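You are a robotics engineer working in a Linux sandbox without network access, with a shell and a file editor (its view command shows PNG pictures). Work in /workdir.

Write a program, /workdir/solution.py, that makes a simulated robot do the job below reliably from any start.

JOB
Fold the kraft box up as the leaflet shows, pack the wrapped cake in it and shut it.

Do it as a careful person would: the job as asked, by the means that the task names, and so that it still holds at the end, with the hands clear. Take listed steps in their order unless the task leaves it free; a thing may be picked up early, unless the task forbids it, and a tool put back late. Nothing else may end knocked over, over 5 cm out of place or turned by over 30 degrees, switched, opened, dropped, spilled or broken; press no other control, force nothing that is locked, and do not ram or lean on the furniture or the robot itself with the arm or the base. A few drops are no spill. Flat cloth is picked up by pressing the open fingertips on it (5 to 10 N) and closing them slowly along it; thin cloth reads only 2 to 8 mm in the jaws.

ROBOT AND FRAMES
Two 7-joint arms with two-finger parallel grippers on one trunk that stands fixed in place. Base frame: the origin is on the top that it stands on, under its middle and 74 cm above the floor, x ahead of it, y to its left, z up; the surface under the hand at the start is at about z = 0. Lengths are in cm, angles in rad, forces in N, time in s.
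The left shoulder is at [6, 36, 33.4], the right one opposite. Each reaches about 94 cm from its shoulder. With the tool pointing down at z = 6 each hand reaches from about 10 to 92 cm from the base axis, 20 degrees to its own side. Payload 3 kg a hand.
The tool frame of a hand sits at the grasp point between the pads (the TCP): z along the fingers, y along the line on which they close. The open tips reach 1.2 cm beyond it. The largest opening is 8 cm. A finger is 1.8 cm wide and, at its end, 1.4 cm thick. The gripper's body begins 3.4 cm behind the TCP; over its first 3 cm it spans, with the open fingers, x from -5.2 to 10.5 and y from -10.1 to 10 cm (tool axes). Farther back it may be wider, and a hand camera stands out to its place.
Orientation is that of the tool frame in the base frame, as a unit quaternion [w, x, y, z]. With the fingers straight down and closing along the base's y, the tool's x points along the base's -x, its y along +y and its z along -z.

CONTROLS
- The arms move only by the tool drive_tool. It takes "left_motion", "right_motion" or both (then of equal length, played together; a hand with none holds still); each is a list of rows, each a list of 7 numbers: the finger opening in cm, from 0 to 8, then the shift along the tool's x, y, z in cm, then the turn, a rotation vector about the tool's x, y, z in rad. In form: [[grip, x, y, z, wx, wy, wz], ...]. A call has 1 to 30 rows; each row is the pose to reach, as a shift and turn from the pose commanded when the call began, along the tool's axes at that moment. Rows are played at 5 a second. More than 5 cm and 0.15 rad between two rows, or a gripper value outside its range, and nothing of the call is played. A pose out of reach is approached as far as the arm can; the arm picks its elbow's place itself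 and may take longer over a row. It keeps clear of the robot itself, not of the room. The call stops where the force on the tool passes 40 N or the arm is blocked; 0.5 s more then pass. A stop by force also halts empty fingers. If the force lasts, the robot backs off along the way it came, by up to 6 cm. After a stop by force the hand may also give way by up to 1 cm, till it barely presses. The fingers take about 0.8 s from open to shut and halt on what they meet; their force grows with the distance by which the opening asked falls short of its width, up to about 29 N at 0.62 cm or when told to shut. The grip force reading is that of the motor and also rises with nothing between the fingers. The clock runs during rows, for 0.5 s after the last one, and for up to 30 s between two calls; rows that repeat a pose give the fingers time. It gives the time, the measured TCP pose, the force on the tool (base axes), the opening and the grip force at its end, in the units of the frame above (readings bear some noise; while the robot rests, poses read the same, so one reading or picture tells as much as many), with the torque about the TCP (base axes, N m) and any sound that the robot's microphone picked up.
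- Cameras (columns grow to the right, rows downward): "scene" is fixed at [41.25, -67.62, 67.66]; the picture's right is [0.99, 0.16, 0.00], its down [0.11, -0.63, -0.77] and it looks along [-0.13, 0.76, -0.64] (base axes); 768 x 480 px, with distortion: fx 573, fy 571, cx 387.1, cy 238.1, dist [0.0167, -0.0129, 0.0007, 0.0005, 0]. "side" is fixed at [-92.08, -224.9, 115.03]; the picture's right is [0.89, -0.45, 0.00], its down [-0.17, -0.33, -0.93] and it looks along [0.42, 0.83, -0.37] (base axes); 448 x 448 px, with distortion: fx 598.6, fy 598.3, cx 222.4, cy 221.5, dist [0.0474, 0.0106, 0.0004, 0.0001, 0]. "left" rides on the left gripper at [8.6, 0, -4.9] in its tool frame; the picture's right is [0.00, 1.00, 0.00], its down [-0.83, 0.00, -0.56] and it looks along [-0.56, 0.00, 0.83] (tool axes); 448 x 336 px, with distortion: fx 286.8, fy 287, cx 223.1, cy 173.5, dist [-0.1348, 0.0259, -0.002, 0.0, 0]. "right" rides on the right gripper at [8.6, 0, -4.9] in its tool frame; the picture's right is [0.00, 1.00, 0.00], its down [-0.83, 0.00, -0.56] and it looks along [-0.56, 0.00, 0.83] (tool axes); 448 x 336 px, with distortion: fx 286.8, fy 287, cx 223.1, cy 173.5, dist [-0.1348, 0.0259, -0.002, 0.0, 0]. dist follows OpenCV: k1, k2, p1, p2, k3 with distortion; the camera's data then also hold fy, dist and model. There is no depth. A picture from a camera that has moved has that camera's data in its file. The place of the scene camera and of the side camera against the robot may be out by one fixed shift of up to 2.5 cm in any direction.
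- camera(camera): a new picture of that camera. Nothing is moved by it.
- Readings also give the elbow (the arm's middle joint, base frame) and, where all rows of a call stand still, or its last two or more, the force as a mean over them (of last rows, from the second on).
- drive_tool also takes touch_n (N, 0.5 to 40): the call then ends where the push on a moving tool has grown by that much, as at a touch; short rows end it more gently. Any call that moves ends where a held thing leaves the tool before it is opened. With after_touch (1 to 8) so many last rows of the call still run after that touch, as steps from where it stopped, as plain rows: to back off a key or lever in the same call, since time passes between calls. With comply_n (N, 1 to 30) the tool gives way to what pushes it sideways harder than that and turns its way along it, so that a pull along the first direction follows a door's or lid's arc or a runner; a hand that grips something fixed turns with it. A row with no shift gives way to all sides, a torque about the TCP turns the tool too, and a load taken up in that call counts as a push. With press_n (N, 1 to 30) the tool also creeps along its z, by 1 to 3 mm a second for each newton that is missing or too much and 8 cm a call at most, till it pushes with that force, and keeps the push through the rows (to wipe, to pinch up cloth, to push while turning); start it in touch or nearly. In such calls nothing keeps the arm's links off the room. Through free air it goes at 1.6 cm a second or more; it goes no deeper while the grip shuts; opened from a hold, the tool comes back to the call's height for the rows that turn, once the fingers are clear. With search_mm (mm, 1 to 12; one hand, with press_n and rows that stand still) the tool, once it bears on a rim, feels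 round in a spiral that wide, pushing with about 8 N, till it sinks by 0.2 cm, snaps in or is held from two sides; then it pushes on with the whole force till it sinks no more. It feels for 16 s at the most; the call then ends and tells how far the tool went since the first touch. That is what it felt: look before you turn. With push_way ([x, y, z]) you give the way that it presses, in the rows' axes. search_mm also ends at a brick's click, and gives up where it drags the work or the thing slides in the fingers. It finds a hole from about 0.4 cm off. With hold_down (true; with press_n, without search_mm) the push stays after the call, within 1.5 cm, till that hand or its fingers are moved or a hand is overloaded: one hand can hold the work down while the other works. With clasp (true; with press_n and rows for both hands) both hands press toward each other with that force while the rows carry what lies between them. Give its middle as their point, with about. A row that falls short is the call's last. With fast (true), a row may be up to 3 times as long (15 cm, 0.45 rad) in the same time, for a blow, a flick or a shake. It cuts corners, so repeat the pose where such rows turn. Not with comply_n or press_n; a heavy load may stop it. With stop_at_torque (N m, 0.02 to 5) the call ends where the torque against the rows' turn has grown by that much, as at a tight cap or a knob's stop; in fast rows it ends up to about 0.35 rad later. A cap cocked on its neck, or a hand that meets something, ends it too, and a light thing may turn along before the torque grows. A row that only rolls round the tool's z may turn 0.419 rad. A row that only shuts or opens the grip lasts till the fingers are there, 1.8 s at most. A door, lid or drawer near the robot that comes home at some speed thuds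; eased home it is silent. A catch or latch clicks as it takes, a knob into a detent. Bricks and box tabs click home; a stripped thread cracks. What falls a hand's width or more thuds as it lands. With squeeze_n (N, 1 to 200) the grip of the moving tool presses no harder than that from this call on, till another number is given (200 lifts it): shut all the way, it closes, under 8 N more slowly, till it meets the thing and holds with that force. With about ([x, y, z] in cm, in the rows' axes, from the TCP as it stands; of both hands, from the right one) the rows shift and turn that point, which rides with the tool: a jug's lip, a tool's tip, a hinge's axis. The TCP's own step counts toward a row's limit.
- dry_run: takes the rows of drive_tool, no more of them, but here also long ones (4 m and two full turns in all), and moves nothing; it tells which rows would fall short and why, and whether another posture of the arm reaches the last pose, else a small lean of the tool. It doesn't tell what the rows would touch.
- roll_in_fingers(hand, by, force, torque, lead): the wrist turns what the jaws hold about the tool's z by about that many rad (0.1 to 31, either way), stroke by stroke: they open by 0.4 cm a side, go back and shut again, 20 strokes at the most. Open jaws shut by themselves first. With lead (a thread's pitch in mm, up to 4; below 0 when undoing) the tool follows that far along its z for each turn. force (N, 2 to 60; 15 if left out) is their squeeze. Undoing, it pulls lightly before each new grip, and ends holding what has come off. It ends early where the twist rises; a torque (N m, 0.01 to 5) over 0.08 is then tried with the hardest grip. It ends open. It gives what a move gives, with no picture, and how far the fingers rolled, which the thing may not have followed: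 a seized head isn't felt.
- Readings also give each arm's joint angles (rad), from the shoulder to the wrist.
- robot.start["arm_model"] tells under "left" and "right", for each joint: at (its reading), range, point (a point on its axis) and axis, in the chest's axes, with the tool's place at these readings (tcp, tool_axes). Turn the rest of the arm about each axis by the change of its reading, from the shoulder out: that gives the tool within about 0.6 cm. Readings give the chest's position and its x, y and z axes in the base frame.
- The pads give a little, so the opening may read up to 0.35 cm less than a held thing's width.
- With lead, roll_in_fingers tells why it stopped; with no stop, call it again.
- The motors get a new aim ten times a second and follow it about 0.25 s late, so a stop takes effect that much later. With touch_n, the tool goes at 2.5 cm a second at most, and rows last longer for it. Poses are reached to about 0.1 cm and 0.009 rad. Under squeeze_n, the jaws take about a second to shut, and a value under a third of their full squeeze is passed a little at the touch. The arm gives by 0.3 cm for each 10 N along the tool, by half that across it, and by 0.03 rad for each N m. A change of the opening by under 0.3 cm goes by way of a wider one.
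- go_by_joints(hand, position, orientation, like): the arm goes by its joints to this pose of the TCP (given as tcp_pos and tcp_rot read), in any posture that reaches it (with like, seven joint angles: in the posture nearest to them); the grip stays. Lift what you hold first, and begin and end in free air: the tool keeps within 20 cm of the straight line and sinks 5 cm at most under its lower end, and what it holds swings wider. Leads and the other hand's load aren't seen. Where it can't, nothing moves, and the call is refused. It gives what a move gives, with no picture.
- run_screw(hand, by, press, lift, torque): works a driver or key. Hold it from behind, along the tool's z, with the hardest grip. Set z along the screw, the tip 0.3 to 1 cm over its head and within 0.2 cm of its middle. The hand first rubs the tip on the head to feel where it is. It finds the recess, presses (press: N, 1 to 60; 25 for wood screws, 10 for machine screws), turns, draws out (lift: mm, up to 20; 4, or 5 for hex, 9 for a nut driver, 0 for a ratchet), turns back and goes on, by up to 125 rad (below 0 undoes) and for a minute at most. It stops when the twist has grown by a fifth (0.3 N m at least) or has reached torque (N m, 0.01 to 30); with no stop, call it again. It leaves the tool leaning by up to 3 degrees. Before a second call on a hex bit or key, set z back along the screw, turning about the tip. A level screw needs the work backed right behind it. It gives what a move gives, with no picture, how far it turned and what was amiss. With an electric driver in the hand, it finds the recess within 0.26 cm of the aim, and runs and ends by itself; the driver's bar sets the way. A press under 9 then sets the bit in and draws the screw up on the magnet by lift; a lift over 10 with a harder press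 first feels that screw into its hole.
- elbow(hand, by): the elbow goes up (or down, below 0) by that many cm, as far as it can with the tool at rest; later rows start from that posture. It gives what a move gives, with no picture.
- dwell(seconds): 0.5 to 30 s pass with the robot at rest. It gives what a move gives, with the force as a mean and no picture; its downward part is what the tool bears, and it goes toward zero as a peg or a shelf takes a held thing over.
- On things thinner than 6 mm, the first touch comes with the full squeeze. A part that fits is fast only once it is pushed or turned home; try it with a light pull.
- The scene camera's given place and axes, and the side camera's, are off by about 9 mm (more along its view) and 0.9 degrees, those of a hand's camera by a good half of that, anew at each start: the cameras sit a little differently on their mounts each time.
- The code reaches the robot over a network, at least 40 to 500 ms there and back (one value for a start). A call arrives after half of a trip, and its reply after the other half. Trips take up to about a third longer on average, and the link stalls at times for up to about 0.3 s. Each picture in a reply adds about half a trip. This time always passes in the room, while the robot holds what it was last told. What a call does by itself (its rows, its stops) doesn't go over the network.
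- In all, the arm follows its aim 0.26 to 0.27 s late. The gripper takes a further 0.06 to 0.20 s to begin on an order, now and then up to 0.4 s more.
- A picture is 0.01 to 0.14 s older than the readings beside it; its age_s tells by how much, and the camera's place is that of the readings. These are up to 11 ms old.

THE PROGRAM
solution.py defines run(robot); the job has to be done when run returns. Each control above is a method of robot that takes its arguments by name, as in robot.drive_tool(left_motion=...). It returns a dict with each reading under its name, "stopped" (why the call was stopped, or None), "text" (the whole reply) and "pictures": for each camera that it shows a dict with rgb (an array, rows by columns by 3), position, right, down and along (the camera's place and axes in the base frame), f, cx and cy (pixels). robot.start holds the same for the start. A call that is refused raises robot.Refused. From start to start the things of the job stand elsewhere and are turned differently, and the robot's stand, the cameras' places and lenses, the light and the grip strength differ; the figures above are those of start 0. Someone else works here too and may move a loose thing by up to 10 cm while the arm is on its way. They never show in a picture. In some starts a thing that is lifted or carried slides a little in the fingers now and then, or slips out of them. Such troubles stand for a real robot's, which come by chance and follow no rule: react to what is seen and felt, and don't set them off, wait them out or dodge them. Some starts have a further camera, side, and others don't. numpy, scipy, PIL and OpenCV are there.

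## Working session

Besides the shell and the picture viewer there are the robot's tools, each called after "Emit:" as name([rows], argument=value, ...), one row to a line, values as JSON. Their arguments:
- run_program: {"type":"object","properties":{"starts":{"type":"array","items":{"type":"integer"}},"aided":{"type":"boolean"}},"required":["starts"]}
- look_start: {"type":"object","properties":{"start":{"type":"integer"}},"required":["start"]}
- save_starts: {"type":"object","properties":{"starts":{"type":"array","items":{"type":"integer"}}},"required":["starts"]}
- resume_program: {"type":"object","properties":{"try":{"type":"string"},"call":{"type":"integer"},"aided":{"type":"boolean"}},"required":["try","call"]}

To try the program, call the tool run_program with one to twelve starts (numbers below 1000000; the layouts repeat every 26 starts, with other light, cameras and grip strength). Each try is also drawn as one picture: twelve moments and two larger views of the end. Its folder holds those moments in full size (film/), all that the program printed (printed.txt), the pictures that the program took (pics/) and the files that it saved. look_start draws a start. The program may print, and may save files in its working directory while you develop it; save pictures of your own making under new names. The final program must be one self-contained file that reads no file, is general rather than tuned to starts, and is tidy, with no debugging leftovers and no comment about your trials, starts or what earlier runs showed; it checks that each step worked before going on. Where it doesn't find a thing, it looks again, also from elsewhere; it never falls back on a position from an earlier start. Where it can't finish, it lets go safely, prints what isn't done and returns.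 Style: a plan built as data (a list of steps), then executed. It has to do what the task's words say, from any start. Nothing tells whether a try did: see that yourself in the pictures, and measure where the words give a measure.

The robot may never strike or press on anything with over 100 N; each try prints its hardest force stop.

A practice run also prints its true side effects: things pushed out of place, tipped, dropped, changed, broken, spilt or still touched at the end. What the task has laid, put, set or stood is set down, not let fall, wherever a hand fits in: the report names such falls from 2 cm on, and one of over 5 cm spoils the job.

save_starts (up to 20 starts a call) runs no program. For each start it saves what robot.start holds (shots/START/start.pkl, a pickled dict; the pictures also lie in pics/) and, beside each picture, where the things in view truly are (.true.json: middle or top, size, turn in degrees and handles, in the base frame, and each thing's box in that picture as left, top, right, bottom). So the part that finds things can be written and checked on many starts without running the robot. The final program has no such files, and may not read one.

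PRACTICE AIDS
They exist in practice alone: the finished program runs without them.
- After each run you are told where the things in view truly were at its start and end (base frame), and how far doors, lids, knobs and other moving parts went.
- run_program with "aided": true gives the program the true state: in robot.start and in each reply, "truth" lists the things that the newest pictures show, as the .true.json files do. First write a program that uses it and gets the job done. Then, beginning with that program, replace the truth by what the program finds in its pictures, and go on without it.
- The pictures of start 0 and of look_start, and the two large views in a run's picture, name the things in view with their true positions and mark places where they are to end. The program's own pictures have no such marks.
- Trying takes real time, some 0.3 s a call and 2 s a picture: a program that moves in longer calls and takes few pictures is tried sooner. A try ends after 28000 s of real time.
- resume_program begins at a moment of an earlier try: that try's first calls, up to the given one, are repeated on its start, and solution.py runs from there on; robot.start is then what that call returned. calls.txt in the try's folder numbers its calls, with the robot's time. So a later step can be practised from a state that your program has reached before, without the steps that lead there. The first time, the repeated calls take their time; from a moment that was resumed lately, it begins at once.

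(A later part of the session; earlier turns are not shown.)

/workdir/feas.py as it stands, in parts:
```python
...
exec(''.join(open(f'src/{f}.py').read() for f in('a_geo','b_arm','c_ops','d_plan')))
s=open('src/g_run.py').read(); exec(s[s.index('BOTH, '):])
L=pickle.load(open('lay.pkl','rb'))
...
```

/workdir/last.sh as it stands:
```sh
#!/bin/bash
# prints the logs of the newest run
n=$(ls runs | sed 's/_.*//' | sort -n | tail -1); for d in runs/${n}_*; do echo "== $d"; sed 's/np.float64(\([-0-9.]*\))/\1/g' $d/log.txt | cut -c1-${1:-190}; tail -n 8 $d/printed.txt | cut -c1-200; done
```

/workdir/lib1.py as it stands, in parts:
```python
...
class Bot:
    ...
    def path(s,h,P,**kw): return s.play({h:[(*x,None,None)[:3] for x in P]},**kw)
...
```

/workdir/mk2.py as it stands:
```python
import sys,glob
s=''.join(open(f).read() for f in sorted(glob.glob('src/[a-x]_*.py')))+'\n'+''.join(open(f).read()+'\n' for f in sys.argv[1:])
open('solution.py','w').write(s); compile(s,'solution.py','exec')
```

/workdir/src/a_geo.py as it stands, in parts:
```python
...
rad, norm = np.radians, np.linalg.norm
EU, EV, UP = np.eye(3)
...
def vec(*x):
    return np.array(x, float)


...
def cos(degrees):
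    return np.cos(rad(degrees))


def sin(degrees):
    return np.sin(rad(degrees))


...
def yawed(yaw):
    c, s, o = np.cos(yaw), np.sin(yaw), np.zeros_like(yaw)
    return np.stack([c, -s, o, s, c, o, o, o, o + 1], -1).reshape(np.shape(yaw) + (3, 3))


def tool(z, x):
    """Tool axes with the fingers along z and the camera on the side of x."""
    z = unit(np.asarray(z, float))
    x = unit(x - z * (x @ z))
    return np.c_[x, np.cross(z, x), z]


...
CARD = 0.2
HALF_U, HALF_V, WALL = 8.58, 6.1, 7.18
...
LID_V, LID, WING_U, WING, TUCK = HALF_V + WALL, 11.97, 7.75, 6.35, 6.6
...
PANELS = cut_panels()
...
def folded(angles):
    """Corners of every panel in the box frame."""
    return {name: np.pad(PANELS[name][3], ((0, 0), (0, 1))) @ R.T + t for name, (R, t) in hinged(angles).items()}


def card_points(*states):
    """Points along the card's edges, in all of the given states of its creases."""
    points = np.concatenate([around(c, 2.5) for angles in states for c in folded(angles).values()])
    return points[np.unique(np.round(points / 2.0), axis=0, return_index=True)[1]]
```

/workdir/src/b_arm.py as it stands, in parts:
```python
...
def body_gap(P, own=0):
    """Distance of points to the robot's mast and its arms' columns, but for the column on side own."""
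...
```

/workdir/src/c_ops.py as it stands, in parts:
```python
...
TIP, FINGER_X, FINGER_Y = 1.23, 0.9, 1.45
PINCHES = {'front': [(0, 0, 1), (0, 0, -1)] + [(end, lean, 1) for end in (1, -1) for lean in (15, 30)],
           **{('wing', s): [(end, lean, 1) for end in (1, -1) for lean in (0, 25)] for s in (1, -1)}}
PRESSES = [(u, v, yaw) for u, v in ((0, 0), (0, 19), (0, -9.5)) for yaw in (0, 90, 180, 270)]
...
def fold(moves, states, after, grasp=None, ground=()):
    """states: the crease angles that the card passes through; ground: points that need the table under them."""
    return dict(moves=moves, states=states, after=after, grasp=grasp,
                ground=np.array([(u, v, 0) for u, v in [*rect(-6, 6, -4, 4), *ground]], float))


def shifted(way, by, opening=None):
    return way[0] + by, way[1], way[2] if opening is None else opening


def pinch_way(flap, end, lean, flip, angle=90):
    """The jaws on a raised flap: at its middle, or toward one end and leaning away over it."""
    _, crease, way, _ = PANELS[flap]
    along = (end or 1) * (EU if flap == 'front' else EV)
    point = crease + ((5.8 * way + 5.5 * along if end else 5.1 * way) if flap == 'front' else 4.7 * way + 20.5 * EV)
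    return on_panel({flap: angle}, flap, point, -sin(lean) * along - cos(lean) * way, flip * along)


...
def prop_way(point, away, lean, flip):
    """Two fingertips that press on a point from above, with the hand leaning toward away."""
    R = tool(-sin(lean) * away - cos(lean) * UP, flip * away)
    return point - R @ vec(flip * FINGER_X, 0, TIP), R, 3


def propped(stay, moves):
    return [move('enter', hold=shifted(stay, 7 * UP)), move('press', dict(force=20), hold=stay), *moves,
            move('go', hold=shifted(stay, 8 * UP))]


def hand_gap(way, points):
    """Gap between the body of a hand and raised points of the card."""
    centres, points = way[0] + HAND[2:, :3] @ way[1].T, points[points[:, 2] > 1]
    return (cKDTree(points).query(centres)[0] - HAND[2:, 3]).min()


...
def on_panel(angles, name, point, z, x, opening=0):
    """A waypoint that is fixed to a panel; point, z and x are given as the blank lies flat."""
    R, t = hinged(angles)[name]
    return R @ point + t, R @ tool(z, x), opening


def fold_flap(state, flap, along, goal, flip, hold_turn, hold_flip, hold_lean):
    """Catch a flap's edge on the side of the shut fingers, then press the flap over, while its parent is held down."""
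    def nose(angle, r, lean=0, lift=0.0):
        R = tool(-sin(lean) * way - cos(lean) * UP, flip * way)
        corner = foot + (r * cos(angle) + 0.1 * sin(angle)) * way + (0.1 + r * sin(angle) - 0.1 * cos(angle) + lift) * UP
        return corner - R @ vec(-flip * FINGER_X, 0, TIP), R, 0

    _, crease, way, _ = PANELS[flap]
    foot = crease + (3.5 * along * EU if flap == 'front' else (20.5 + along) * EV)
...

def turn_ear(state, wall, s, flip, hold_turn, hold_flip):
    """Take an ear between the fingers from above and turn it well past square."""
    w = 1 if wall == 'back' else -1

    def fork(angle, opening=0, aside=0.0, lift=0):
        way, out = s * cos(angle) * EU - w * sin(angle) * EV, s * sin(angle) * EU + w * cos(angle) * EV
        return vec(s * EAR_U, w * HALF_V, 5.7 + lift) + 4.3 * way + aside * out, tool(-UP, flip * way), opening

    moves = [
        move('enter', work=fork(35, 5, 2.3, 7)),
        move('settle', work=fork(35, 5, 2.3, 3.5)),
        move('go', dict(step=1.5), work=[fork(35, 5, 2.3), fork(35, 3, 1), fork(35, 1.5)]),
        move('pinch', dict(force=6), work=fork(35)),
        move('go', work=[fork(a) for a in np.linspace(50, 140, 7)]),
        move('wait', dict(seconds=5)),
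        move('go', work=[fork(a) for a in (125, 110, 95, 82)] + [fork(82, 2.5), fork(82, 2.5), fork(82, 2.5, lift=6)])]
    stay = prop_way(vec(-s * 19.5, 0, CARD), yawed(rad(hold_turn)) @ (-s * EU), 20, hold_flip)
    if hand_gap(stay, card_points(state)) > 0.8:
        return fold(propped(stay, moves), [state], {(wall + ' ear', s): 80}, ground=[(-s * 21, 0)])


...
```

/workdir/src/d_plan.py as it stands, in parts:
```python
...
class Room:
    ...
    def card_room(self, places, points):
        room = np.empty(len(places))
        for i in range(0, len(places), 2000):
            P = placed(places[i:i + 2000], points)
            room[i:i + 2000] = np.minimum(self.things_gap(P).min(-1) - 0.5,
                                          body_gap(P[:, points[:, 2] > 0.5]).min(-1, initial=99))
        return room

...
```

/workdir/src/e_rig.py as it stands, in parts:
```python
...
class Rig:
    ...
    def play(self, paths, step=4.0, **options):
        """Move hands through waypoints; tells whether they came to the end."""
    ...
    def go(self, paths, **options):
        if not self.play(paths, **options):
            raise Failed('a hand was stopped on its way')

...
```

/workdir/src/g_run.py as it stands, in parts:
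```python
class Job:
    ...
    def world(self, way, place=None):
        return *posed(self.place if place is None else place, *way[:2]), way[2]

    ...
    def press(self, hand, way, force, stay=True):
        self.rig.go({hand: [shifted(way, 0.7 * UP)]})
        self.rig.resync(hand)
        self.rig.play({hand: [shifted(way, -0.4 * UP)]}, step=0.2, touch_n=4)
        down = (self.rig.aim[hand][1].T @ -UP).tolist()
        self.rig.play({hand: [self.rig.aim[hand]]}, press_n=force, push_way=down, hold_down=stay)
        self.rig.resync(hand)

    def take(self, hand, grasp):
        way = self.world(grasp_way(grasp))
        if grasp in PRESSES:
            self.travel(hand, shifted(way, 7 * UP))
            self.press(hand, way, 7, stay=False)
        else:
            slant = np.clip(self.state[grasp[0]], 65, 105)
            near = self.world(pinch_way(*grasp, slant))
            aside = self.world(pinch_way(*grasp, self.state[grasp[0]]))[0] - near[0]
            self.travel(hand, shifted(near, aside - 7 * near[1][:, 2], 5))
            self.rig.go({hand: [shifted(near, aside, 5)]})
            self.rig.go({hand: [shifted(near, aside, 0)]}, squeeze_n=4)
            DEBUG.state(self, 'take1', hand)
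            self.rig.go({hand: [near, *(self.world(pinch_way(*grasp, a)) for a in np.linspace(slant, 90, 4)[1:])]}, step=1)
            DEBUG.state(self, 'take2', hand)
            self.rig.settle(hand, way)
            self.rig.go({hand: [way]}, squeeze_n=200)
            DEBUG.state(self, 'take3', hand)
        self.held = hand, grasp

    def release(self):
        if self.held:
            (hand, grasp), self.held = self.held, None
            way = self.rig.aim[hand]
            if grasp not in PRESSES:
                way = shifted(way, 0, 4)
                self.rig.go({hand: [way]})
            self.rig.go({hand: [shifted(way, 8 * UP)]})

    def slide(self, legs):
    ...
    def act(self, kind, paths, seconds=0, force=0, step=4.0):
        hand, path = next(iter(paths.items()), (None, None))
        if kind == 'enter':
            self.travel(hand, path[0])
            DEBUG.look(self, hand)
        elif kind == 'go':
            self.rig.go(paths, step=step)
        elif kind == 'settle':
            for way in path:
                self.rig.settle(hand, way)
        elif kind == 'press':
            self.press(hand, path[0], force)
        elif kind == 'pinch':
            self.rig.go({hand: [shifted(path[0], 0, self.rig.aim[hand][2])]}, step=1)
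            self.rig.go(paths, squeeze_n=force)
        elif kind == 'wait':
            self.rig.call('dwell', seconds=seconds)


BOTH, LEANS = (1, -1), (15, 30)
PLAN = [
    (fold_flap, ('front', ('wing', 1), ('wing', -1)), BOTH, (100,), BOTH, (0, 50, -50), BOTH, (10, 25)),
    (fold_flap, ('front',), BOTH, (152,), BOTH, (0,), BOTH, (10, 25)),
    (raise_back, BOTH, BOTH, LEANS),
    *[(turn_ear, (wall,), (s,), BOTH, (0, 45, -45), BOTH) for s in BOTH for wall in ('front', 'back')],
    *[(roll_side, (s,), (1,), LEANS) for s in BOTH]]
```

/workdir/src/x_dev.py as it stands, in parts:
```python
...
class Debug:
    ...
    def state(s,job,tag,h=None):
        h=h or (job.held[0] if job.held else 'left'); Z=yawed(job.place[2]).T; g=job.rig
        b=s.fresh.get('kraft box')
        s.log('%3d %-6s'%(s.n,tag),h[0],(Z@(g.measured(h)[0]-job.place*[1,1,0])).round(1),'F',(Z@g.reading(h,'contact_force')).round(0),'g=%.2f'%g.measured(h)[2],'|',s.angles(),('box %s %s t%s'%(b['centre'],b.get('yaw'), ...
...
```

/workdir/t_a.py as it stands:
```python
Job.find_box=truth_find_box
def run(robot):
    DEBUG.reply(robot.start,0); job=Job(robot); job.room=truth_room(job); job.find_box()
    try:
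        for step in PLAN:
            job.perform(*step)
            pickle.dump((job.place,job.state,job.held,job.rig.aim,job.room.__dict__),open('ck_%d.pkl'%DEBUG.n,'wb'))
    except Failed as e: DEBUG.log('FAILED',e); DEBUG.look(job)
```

```bash
cd /workdir; ./last.sh | grep -v 'travel\|find_box' | tail -n +13
```

```text
 29 wait   r [-3.4 -7.   4.6] F [ 0. -2.  0.] g=0.01 | F=94 box [20.4, 16.0, 0.1] 89.0 t0 t=60 q3 -0.01 0.66 gap 4.4
 30 go     r [ -3.3 -15.    8.9] F [ 0. -1. -0.] g=0.01 | F=52 box [20.4, 15.9, 0.1] 89.0 t0 t=62 q3 -0.01 0.58 gap 8.7
 31 go     r [ -3.4 -15.    8.9] F [0. 1. 1.] g=0.01 | F=52 box [20.4, 16.0, 0.1] 89.0 t0 t=63 q3 0.07 0.58 gap 10.0
  ALL F=52
== fold_flap right ('front', 1, 152, 1, 0, 1, 25) spare 1.3 [(('right', ('front', 1, 30, 1)), array([ 25., -26.,  49.]))]
 40 take1  r [ 5.4 -9.2  5.2] F [0. 1. 2.] g=0.50 | F=56 box [20.2, 16.0, 0.1] 89.0 t0 t=92 q3 -0.00 0.28 gap 12.5
 41 take2  r [ 5.5 -6.1  6. ] F [-1.  1.  4.] g=0.24 | F=89 box [20.2, 16.1, 0.1] 89.0 t0 t=96 q3 -0.00 0.68 gap 9.2
 45 take3  r [ 5.4 -6.2  5.8] F [-0.  1.  2.] g=0.19 | F=90 box [20.4, 16.0, 0.1] 89.0 t0 t=101 q3 -0.00 0.68 gap 9.3
 46 slid   r [ 5.3 -6.2  5.8] F [-0.  1.  9.] g=0.19 | F=90 box [24.5, -26.1, 0.1] 49.0 t0 t=107 q3 -0.00 0.63 gap 49.3
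== fold_flap right ('front', 1, 152, 1, 0, 1, 25) spare -0.1 []
 51 enter  r [-11.9 -21.9  36. ] F [ 0. -1.  0.] g=3.97 | F=52 box [22.8, -24.8, 0.1] 50.0 t0 t=123 q3 0.02 -0.00 gap 16.0
 54 press  r [-11.9 -21.9  36. ] F [ 0. -1.  0.] g=3.97 | F=52 box [22.8, -24.8, 0.1] 50.0 t0 t=128 q3 -0.08 -0.00 gap 19.6
 57 enter  r [  3.6 -16.   10.8] F [0. 0. 0.] g=0.00 | F=52 box [22.8, -24.8, 0.1] 50.0 t0 t=134 q3 -0.08 -0.01 gap 16.6
 58 go     r [ 3.4 -4.2  3. ] F [-3. -3.  8.] g=0.00 | F=146 lfe=-15 rfe=-14 box [22.8, -24.8, 0.1] 50.0 t0 t=138 q3 -0.08 0.26 gap 3.2
 59 wait   r [ 3.5 -4.2  3. ] F [-3. -1.  7.] g=0.00 | F=148 lfe=-23 rfe=-23 box [22.8, -24.8, 0.1] 51.0 t0 t=143 q3 -0.08 0.26 gap 3.1
 60 go     r [  3.3 -10.9  11.4] F [ 0. -0. -0.] g=0.00 | F=85 lfe=-8 rfe=-8 box [22.8, -24.8, 0.1] 51.0 t0 t=145 q3 -0.08 0.16 gap 11.2
 61 go     r [  3.3 -10.9  11.4] F [ 0. -0. -0.] g=0.00 | F=85 lfe=-8 rfe=-8 box [22.7, -24.8, 0.1] 50.0 t0 t=146 q3 0.03 0.16 gap 8.4
  ALL F=85 lfe=-8 rfe=-8
== raise_back left (-1, 1, 30) spare 1.7 [(('right', ('front', 1, 30, 1)), array([ 23., -19., -20.]))]
 67 take1  r [ 5.6 -6.5  5.8] F [-0. -0. -0.] g=0.21 | F=88 lfe=-8 rfe=-8 box [22.9, -24.8, 0.1] 50.0 t0 t=166 q3 0.00 -0.01 gap 48.1
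 68 take2  r [ 5.6 -6.3  5.8] F [-0.  0. -0.] g=0.21 | F=90 lfe=-8 rfe=-8 box [22.9, -24.8, 0.1] 50.0 t0 t=167 q3 0.00 -0.01 gap 47.7
 70 take3  r [ 5.5 -6.1  5.9] F [-0.  0. -0.] g=0.20 | F=90 lfe=-8 rfe=-8 box [22.7, -24.8, 0.2] 50.0 t0 t=170 q3 0.00 -0.00 gap 47.7
 71 slid   r [ 5.3 -6.2  6.1] F [-0. -1. -0.] g=0.20 | B=1 F=89 lfe=-33 rfe=-8 box [22.6, -18.8, 0.3] -20.0 t1 t=175 q3 0.00 -0.01 gap 52.6
== raise_back left (-1, 1, 30) spare 1.7 [(('right', ('front', 1, 30, 1)), array([ 23., -19., -20.]))]
 71 slid   r [ 5.3 -6.2  6.1] F [-0. -1. -0.] g=0.20 | B=1 F=89 lfe=-33 rfe=-8 box [22.6, -18.8, 0.3] -20.0 t1 t=175 q3 0.00 -0.01 gap 52.6
 72 go     l [-14.2  65.9  36. ] F [ 0. -1.  0.] g=3.02 | F=86 lfe=-33 rfe=-8 box [22.9, -18.9, 2.4] -20.0 t11 t=182 q3 0.00 -0.06 gap 53.8
 75 enter  l [-15.8  20.5  11.5] F [-0. -0. -0.] g=8.00 | F=86 lfe=-33 rfe=-8 box [22.9, -18.9, 2.4] -20.0 t11 t=187 q3 0.04 -0.06 gap 25.7
 78 settle l [-14.1  20.5   9. ] F [ 0. -1. -1.] g=8.00 | F=86 lfe=-33 rfe=-8 box [22.9, -18.9, 2.4] -20.0 t11 t=191 q3 0.03 -0.06 gap 24.0
 79 go     l [-9.7 20.4  7.1] F [ 0. -0.  1.] g=2.99 | B=2 F=92 lfe=-33 lw=3 L=2 rfe=-8 box [23.0, -18.9, 3.1] -20.0 t10 t=193 q3 -0.02 -0.06 gap 20.4
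 81 pinch  l [-9.6 20.4  7.1] F [ 1. -2. -0.] g=0.16 | F=90 lfe=-33 lw=44 rfe=-8 box [22.9, -18.8, 2.9] -20.0 t10 t=197 q3 -0.02 -0.06 gap 20.3
 82 go     l [-8.8 19.7  6.4] F [ 2. -2. -0.] g=0.16 | B=3 F=93 lfe=-33 lw=74 L=3 rfe=-8 box [22.7, -18.8, 0.8] -20.0 t4 t=199 q3 -0.01 -0.01 gap 14.9
 83 go     l [-8.9 18.5  8.8] F [-1.  3.  1.] g=0.20 | B=5 F=98 lfe=-33 lw=75 L=4 rfe=-8 box [22.6, -19.1, 1.3] -19.0 t8 t=200 q3 0.08 -0.01 gap 13.8
 84 go     l [-8.9 17.9 10.2] F [-2.  5.  1.] g=0.20 | B=6 F=102 lfe=-33 lw=75 L=3 rfe=-8 box [22.7, -19.3, 1.5] -19.0 t11 t=202 q3 0.08 -0.01 gap 14.0
 85 go     l [-9.1 16.9 11. ] F [-3.  6.  2.] g=0.25 | B=10 F=102 lfe=-33 lw=76 L=5 rfe=-8 box [22.6, -19.4, 1.5] -19.0 t11 t=203 q3 0.09 -0.01 gap 14.0
 86 go     l [-9.1 15.5 11.6] F [-3.  6.  1.] g=0.29 | B=31 F=96 lfe=-33 lw=76 L=-4 rfe=-8 box [22.6, -19.3, 0.7] -19.0 t4 t=205 q3 0.09 -0.01 gap 13.6
 87 go     l [-9.  13.9 11.5] F [-6.  6.  4.] g=0.39 | B=38 F=92 lfe=-33 lw=78 rfe=-8 box [22.6, -19.4, 0.3] -18.0 t1 t=206 q3 0.09 -0.01 gap 12.9
 88 go     l [-8.9 12.  11.2] F [-2.  4.  3.] g=0.51 | B=28 F=91 lfe=-33 lw=85 L=24 rfe=-8 box [22.5, -19.3, 0.3] -18.0 t1 t=208 q3 0.10 -0.01 gap 11.5
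 89 go     l [-9.  10.3 10.6] F [-0.  2.  2.] g=0.53 | B=25 F=91 lfe=-33 lw=86 L=42 rfe=-8 box [22.4, -19.2, 0.3] -17.0 t1 t=210 q3 0.12 -0.00 gap 10.3
 90 go     l [-8.9  8.6  9.6] F [-0.  5.  2.] g=0.60 | B=20 F=91 lfe=-33 lw=86 L=59 rfe=-8 box [22.4, -19.3, 0.2] -17.0 t1 t=211 q3 0.12 -0.01 gap 8.9
 91 go     l [-8.9  7.5  8.5] F [-0.  5.  3.] g=0.63 | B=14 F=91 lfe=-33 lw=87 L=73 rfe=-8 box [22.3, -19.3, 0.2] -17.0 t1 t=212 q3 0.12 -0.01 gap 8.0
 92 go     l [-8.9  6.8  7.2] F [0. 6. 1.] g=0.63 | B=6 F=91 lfe=-33 lw=87 L=86 rfe=-8 box [22.3, -19.4, 0.3] -17.0 t1 t=213 q3 0.06 -0.01 gap 7.3
 93 wait   l [-8.9  6.7  7.2] F [-1.  5.  1.] g=0.62 | B=6 F=91 lfe=-33 lw=87 L=86 rfe=-8 box [22.3, -19.4, 0.3] -17.0 t1 t=219 q3 0.06 -0.01 gap 7.3
 94 go     l [-8.8 14.  11.4] F [-1. -2.  0.] g=0.54 | B=12 F=94 lfe=-33 lw=78 L=29 rfe=-8 box [22.9, -18.8, 0.8] -20.0 t4 t=222 q3 0.05 -0.01 gap 12.9
 95 go     l [-8.8 13.7 18.4] F [ 1. -0.  0.] g=4.98 | B=13 F=90 lfe=-33 lw=50 L=38 rfe=-8 box [22.8, -18.9, 0.3] -20.0 t1 t=224 q3 0.08 -0.00 gap 15.9
  ALL B=13 F=90 lfe=-33 lw=50 L=38 rfe=-8
== turn_ear right ('front', 1, -1, 0, -1) spare 1.0 [(('right', ('front', 1, 30, 1)), array([27.,  3., 50.]))]
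 98 slid   r [ 5.4 -5.9  5.8] F [-1. -1.  2.] g=0.18 | B=12 F=91 lfe=-33 L=39 rfe=-8 box [26.7, 3.2, 0.1] 50.0 t0 t=236 q3 -0.00 0.19 gap 25.3
== turn_ear right ('front', 1, -1, 0, -1) spare 1.0 []
   jump refused 2 it found no way there; nothing moved
   jump refused 1 it found no way there; nothing moved
   jump refused 0 it found no way there; nothing moved
   !! left hand out of reach, approached as far as the arm can: row 7 (row 7: the arm would meet the other arm; short by 1.5 cm and 0.035 rad)
FAILED a hand was stopped on its way
  ALL B=12 F=85 lfe=-33 lw=50 L=39 rfe=-8
```

```bash
cd /workdir
python3 - <<'E'
s=open('src/c_ops.py').read()
a=s.index("def fold_flap("); b=s.index("def turn_ear(")
s=s[:a]+'''class Flap:
    """The moves of a nose, that is the side of the shut fingers, on a flap of the flat blank."""

    def __init__(self, state, name, along, flip, role):
        _, crease, self.way, _ = PANELS[name]
        self.name, self.now, self.flip, self.role = name, state.get(name, 0), flip, role
        self.length, self.depth, middle = {'front': (WALL, 11.4, 3.5 * along * EU), 'tuck': (TUCK, 11.2, 2 * along * EU)}.get(
            name, (WING, 14.5, (20.5 + along) * EV))
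        self.foot = crease + middle
        self.ground = [(self.foot + k * self.way)[:2] for k in (3, -self.depth - 1)]

    def nose(self, angle, r, lean=22, lift=0.0):
        R = tool(-sin(lean) * self.way - cos(lean) * UP, self.flip * self.way)
        corner = (r * cos(angle) + 0.1 * sin(angle)) * self.way + (0.1 + r * sin(angle) - 0.1 * cos(angle) + lift) * UP
        return self.foot + corner - R @ vec(-self.flip * FINGER_X, 0, TIP), R, 0

    def move(self, kind, path, **options):
        return move(kind, options, **{self.role: path})

    def prop(self, turned, lean, flip):
        """Where the other hand holds the flap's parent down."""
        return prop_way(self.foot - self.depth * self.way + CARD * UP, yawed(rad(turned)) @ -self.way, lean, flip)

    def push(self, goal, r=3.8):
        """Catch the edge if it lies flat, then push the flap over."""
        nose, edge = self.nose, self.length
        moves = [self.move('enter', nose(0, edge + 1.5, lift=10))] if self.now > 10 else [
            self.move('enter', nose(0, edge + 0.6, 0, 7)),
            self.move('settle', [nose(0, edge + 0.5, 0, 0.6), nose(0, edge + 0.4, 0, 0.06)]),
            self.move('go', nose(0, edge - 0.5, 0, 0.06), step=0.3),
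            self.move('go', [nose(a, edge - 0.5, 0, 0.06) for a in np.linspace(7, 42, 6)]),
            self.move('go', nose(0, edge + 1.5, 10, 5))]
        first = max(self.now - 25, 9)
        over = [nose(a, np.interp(a, [9, 50, 100], [edge - 0.6, edge - 2, r])) for a in np.linspace(first, goal, 14)]
        return moves + [self.move('go', [nose(first, edge + 1.2), *over])]

    def leave(self, goal):
        return self.move('go', [self.nose(a, 4.5) for a in np.linspace(goal - 20, goal / 2 - 15, 4)] + [self.nose(goal / 2 - 5, 11, 10)])

    def states(self, state, goal):
        return [{**state, self.name: a} for a in (self.now, 45, 90, (90 + goal) / 2, goal)]


def rest(angle):
    """The angle that a crease springs back to."""
    return round(0.62 * (angle - 10))


def pause(seconds):
    return move('wait', dict(seconds=seconds))


def fold_flap(state, name, along, goal, flip, hold_turn, hold_flip, hold_lean):
    """Fold one flap while its parent is held down."""
    flap = Flap(state, name, along, flip, 'work')
    stay, states = flap.prop(hold_turn, hold_lean, hold_flip), flap.states(state, goal)
    if hand_gap(stay, card_points(*states[1:])) > 0.8:
        return fold(propped('hold', stay, [*flap.push(goal), pause(4), flap.leave(goal)]), states[:3], {name: rest(goal)},
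                    ground=flap.ground)


def fold_wings(state, s, flip, other_flip):
    """Fold one wing flat, and hold the lid down by it while the other is folded."""
    first, second = Flap(state, ('wing', s), 0, flip, 'work'), Flap(state, ('wing', -s), 0, other_flip, 'hold')
    if second.now < 10:
        moves = [*propped('hold', first.prop(0, 22, other_flip), [*first.push(155, 4.4), move('bear', work=[])]),
                 *second.push(157), pause(5), second.leave(157), first.leave(172)]
        after = {first.name: 103, second.name: 92}
        return fold(moves, [state, {**state, first.name: 45, second.name: 45}, {**state, **after}], after,
                    ground=first.ground + second.ground)


def raise_walls(state, along, flip, prop_flip, s, wing_flip, lean):
    """Fold the front wall flat and hold the base by it; carry the lid over the base by a wing, so the back wall folds."""
    def angles(back, pitch, wing=85):
        return {**state, ('wing', s): wing, 'back': back, 'lid': pitch - back}

    def wing_way(*key):
        return on_panel(angles(*key), ('wing', s), vec(s * (WING_U + 4.2), 20.5, 0), -s * cos(lean) * EU - sin(lean) * EV, wing_flip * EV)

    if state.get(('wing', s), 0) < 100:
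        return None
    front, take = Flap(state, 'front', along, flip, 'hold'), wing_way(0, 0, 100)
    over = [(b, np.interp(b, [0, 25, 90], [0, -3, 0])) for b in (0, 12, 25, 40, 55, 70, 85, 100, 115, 130, 143, 157)]
    back = [(b, 0) for b in (135, 115, 95)]
    moves = [
        *propped('work', front.prop(0, 25, prop_flip), [*front.push(155, 5), move('bear', hold=[])]),
        move('enter', work=shifted(take, 7 * UP, 4)),
        move('go', work=shifted(take, 0, 4)),
        move('pinch', dict(force=200), work=take),
        *[move('go', dict(step=1), work=wing_way(*k)) for k in over],
        pause(5),
        move('go', work=[wing_way(*k) for k in back]),
        front.leave(172),
        move('go', work=[shifted(wing_way(*back[-1]), 0, 4), shifted(wing_way(*back[-1]), 7 * UP, 4)])]
    after = {'front': 103, 'back': 92, 'lid': -92, ('wing', s): 93}
    return fold(moves, [*front.states(state, 90)[:3], angles(12, 0), angles(60, 0)], after, ground=front.ground)


'''+s[b:]
s=s.replace('''def propped(stay, moves):
    return [move('enter', hold=shifted(stay, 7 * UP)), move('press', dict(force=20), hold=stay), *moves,
            move('go', hold=shifted(stay, 8 * UP))]''','''def propped(role, stay, moves):
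    return [move('enter', **{role: shifted(stay, 7 * UP)}), move('press', **{role: stay}), *moves,
            move('go', **{role: shifted(stay, 8 * UP)})]''').replace("propped(stay, moves), [state]","propped('hold', stay, moves), [state]")
s=s.replace("for s in (1, -1)}}","for s in (1, -1)}}")
open('src/c_ops.py','w').write(s)
s=open('src/g_run.py').read()
s=s.replace('''            self.press(hand, path[0], force)
''','''            self.press(hand, path[0], 20)
        elif kind == 'bear':
            self.bear(hand, 20)
''')
s=s.replace('''        down = (self.rig.aim[hand][1].T @ -UP).tolist()
        self.rig.play({hand: [self.rig.aim[hand]]}, press_n=force, push_way=down, hold_down=stay)
''','''        self.bear(hand, force, stay, 1)

    def bear(self, hand, force, stay=True, rows=8):
        down = (self.rig.aim[hand][1].T @ -UP).tolist()
        self.rig.play({hand: [self.rig.aim[hand]] * rows}, press_n=force, push_way=down, hold_down=stay)
''')
s=s.replace('''                way = shifted(way, 0, 4)
                self.rig.go({hand: [way]})
            self.rig.go({hand: [shifted(way, 8 * UP)]})
''','''                slant = np.clip(self.state[grasp[0]], 60, 105)
                self.rig.go({hand: [self.world(pinch_way(*grasp, a)) for a in np.linspace(90, slant, 4)[1:]]})
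                way = shifted(self.rig.aim[hand], 0, 4)
                self.rig.go({hand: [way]})
            self.rig.go({hand: [shifted(way, -8 * way[1][:, 2])]})
''')
s=s.replace("        self.held = hand, grasp\n","            self.state[grasp[0]] = min(self.state[grasp[0]], 98)\n        self.held = hand, grasp\n")
a=s.index("BOTH, LEANS")
s=s[:a]+'''BOTH, LEANS = (1, -1), (15, 30)
PLAN = [
    (fold_flap, ('front', ('wing', 1), ('wing', -1)), BOTH, (100,), BOTH, (0, 50, -50), BOTH, (10, 25)),
    (fold_wings, BOTH, BOTH, BOTH),
    (raise_walls, BOTH, BOTH, BOTH, BOTH, BOTH, (0, 15)),
    *[(turn_ear, (wall,), (s,), BOTH if wall == 'front' else (1,), (0, 45, -45), BOTH) for s in BOTH for wall in ('front', 'back')],
    *[(roll_side, (s,), (1,), LEANS) for s in BOTH]]
'''
open('src/g_run.py','w').write(s)
s=open('src/c_ops.py').read()
s=s.replace("state.get(('wing', s), 0) < 100","state.get(('wing', s), 0) < 95")
open('src/c_ops.py','w').write(s)
s=open('src/d_plan.py').read()
s=s.replace("body_gap(P[:, points[:, 2] > 0.5]).min(-1, initial=99))","body_gap(P[:, points[:, 2] > 0.5]).min(-1, initial=99) - 1)")
open('src/d_plan.py','w').write(s)
E
python3 feas.py 9 13 9 1 16
```

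```text
== 13 [ 13.1 -14.9] -96.0
fold_flap  left  [ 11. -17. -96.] spare 1.4 (('wing', -1), 1, 100, 1, 50, 1, 25) [('r', (19, 270), 3)] 0+5s
fold_wings left  [ 19.  13. -86.] spare 2.0 (-1, 1, 1) [('r', (1, 25, 1), 22)] 2+1s
raise_walls left  [ 33.  25. -46.] spare 0.9 (-1, 1, 1, -1, 1, 15) [('l', (-1, 0, 1), 16)] 1+6s
turn_ear   right [ 33.  25. -96.] spare 4.3 ('front', 1, 1, 0, 1) [('r', (0, 0, 1), 11)] 1+1s
turn_ear   right [ 37.  25. -86.] spare 2.2 ('back', 1, 1, 0, 1) [('r', (0, 0, 1), 5)] 2+1s
turn_ear   right [37. 25. -6.] spare 2.2 ('front', -1, -1, 0, 1) [('r', (1, 15, 1), 16)] 2+2s
turn_ear   right [37. 25. 34.] spare 2.2 ('back', -1, 1, 0, 1) [('r', (0, 0, -1), 9)] 2+1s
roll_side  right [25. 17. -6.] spare 1.2 (1, 1, 30) [('r', (0, 0, -1), 12), ('l', (-1, 30, 1), 3)] 2+1s
roll_side  right [35. 29. 34.] spare 1.8 (-1, 1, 30) [('l', (-1, 30, 1), 3), ('l', (1, 30, 1), 13)] 2+1s
== 9 [18.1  8.8] -59.0
fold_flap  right [ 16.  25. -59.] spare 2.1 (('wing', 1), 1, 100, 1, -50, 1, 25) [('r', (19, 90), 12)] 0+4s
fold_wings left  [  16.   25. -139.] spare -0.4 (1, -1, 1) [('l', (1, 25, 1), 16)] 1+1s
raise_walls left  [34. 31. 11.] spare 0.9 (1, 1, 1, 1, 1, 15) [('l', (1, 25, 1), 37)] 1+3s
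turn_ear   left  [40. 31. 31.] spare 1.2 ('front', 1, 1, 0, 1) [('r', (-1, 15, 1), 7)] 1+1s
turn_ear   left  [ 38. -13. 101.] spare 1.7 ('back', 1, 1, 0, 1) [('l', (1, 15, 1), 34)] 1+1s
turn_ear   right [ 38. -13. 101.] spare 1.2 ('front', -1, 1, -45, 1) [] 1+1s
turn_ear   right [38. 11. 91.] spare 2.3 ('back', -1, 1, 0, 1) [('l', (1, 30, 1), 18)] 1+1s
roll_side  right [ 38.  31. -79.] spare 0.5 (1, 1, 30) [('l', (1, 30, 1), 52), ('l', (-1, 30, 1), 1)] 1+1s
roll_side  right [36. 31. 31.] spare 1.9 (-1, 1, 30) [('l', (-1, 30, 1), 1), ('l', (1, 30, 1), 22)] 1+1s
== 1 [ 18.3 -20.4] -99.0
fold_flap  left  [ 14. -20. -99.] spare 2.2 (('wing', -1), -1, 100, 1, 50, 1, 25) [('r', (19, 270), 4)] 0+4s
fold_wings left  [ 18.  30. -79.] spare 0.5 (-1, 1, 1) [('l', (1, 25, 1), 42)] 2+1s
raise_walls NONE 4640
turn_ear   right [ 30.  30. -89.] spare 2.1 ('front', 1, 1, 0, 1) [('r', (1, 15, 1), 10)] 3+1s
turn_ear   right [ 34.  22. -89.] spare 1.2 ('back', 1, 1, 0, 1) [('l', (1, 30, 1), 7)] 1+1s
turn_ear   right [  30.   18. -159.] spare 2.0 ('front', -1, 1, 45, -1) [('r', (0, 0, 1), 30)] 1+2s
turn_ear   right [34. 16. 91.] spare 2.7 ('back', -1, 1, -45, 1) [('r', (0, 0, -1), 31)] 1+2s
roll_side  right [ 36.  30. -89.] spare 0.5 (1, 1, 30) [('l', (1, 30, 1), 48), ('l', (-1, 30, 1), 3)] 1+1s
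roll_side  right [36. 30. 31.] spare 1.8 (-1, 1, 30) [('l', (-1, 30, 1), 3), ('l', (1, 30, 1), 26)] 1+1s
== 16 [12.8 15.9] -79.0
fold_flap  right [ 13.  16. -79.] spare 2.3 (('wing', 1), 1, 100, 1, -50, 1, 25) [] 0+2s
fold_wings left  [  13.   16. -139.] spare -0.4 (1, -1, 1) [('r', (1, 25, 1), 13)] 1+1s
raise_walls NONE 2171
turn_ear   right [  23.   18. -129.] spare 2.1 ('front', 1, 1, 0, -1) [('r', (1, 15, 1), 9)] 1+1s
turn_ear   left  [  25.   -4. -159.] spare 1.6 ('back', 1, 1, 0, -1) [('r', (1, 15, 1), 5), ('r', (-1, 30, 1), 16)] 1+1s
turn_ear   right [ 31.  -4. 141.] spare 1.8 ('front', -1, 1, 45, -1) [('r', (-1, 30, 1), 14)] 1+2s
turn_ear   right [35. 12. 91.] spare 2.0 ('back', -1, 1, -45, -1) [('r', (-1, 30, 1), 17)] 1+1s
roll_side  left  [ 41. -18. 151.] spare 1.6 (1, 1, 30) [('r', (-1, 30, 1), 28)] 1+1s
roll_side  left  [ 41. -26. -99.] spare 2.0 (-1, 1, 30) [('r', (-1, 30, 1), 19), ('r', (1, 30, 1), 5)] 1+1s
```

```bash
cd /workdir && python3 mk2.py t_a.py
```

```text
(no output)
```

Emit:
run_program(starts=[13], aided=true)

```text
start 13: the program ran to its end; ended at 369 s after 203 calls; force stops 0; side effects: none; picture: runs/038_start13/film.png
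truly, at the start (base frame, cm): kraft box middle [13.1, -14.9, 0.1], turned -96.0 degrees; wrapped cake middle [20.2, -59.1, 2.7], turned -130.0 degrees; kraft box inside top [13.5, -14.9, 0.2], turned -96.0 degrees; box leaflet middle [57.1, -17.8, 13.3], turned -106.0 degrees; kraft box tuck flap middle [41.5, -17.7, 0.1], turned to -0.0 degrees (shut 90.0, open 0.0); kraft box left lid wing middle [33.4, -6.4, 0.1], turned to 0.0 degrees (shut 90.0, open 0.0); kraft box lid middle [32.3, -16.8, 0.1], turned to -0.0 degrees (shut 90.0, open 0.0); red t-shirt middle [9.0, -89.3, 1.1]; kraft box right lid wing middle [31.3, -27.2, 0.1], turned to 0.0 degrees (shut 90.0, open 0.0); kraft box left back ear middle [23.7, -4.8, 0.1], turned to 0.0 degrees (shut 90.0, open 0.0); kraft box back wall middle [22.7, -15.8, 0.1], turned to -0.0 degrees (shut 90.0, open 0.0); cake tray middle [20.2, -59.1, 0.6], turned -130.0 degrees; yellow t-shirt middle [30.0, -89.3, 1.1]; kraft box right back ear middle [21.4, -26.8, 0.1], turned to 0.0 degrees (shut 90.0, open 0.0)
truly, at the end (base frame, cm): kraft box middle [36.1, 25.4, 0.1], turned -41.0 degrees; wrapped cake middle [20.2, -59.1, 2.7], turned -130.0 degrees; kraft box inside top [36.4, 25.7, 0.2], turned -41.0 degrees; kraft box left lid wing middle [39.6, 41.8, 7.6], turned to 83.7 degrees (shut 90.0, open 0.0); kraft box left back ear middle [33.9, 39.8, 0.6], turned to 0.9 degrees (shut 90.0, open 0.0); kraft box left outer wall middle [26.9, 33.3, 0.1], turned to 0.0 degrees (shut 90.0, open 0.0); kraft box left wall top middle [24.0, 35.8, 0.1], turned to 0.2 degrees (shut 90.0, open 0.0); kraft box back wall middle [42.4, 32.7, 0.6], turned to 7.7 degrees (shut 90.0, open 0.0); kraft box left inner wall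 middle [21.1, 38.3, 0.1], turned to 0.1 degrees (shut 90.0, open 0.0); kraft box lid middle [47.1, 38.2, 5.8], turned to 44.9 degrees (shut 90.0, open 0.0); kraft box left front ear middle [21.5, 25.4, 0.2], turned to 1.2 degrees (shut 90.0, open 0.0); kraft box right lid wing middle [51.6, 31.5, 7.6], turned to 90.4 degrees (shut 90.0, open 0.0); kraft box front wall middle [29.8, 18.0, 0.2], turned to 0.8 degrees (shut 90.0, open 0.0); kraft box tuck flap middle [51.5, 43.3, 9.6], turned to -69.5 degrees (shut 90.0, open 0.0); kraft box right back ear middle [50.7, 25.4, 0.6], turned to 0.3 degrees (shut 90.0, open 0.0); kraft box right outer wall middle [45.4, 17.4, 0.1], turned to 0.0 degrees (shut 90.0, open 0.0)
truly, parts that move: kraft box tuck flap turns from 90 (shut) to 0 (open) degrees: -0 at the start, -119.2 to 0.5 on the way, -69.5 at the end; kraft box left lid wing turns from 90 (shut) to 0 (open) degrees: 0 at the start, 0 to 172 on the way, 83.7 at the end; kraft box lid turns from 90 (shut) to 0 (open) degrees: -0 at the start, -13.3 to 91.8 on the way, 44.9 at the end; kraft box right lid wing turns from 90 (shut) to 0 (open) degrees: 0 at the start, 0 to 155.2 on the way, 90.4 at the end; kraft box left back ear turns from 90 (shut) to 0 (open) degrees: 0 at the start, 0 to 1 on the way, 0.9 at the end; kraft box back wall turns from 90 (shut) to 0 (open) degrees: -0 at the start, -0.1 to 33.1 on the way, 7.7 at the end; kraft box right back ear turns from 90 (shut) to 0 (open) degrees: 0 at the start, 0 to 0.3 on the way, 0.3 at the end; kraft box left outer wall turns from 90 (shut) to 0 (open) degrees: -0 at the start, -0.1 to 0.3 on the way, 0 at the end
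```

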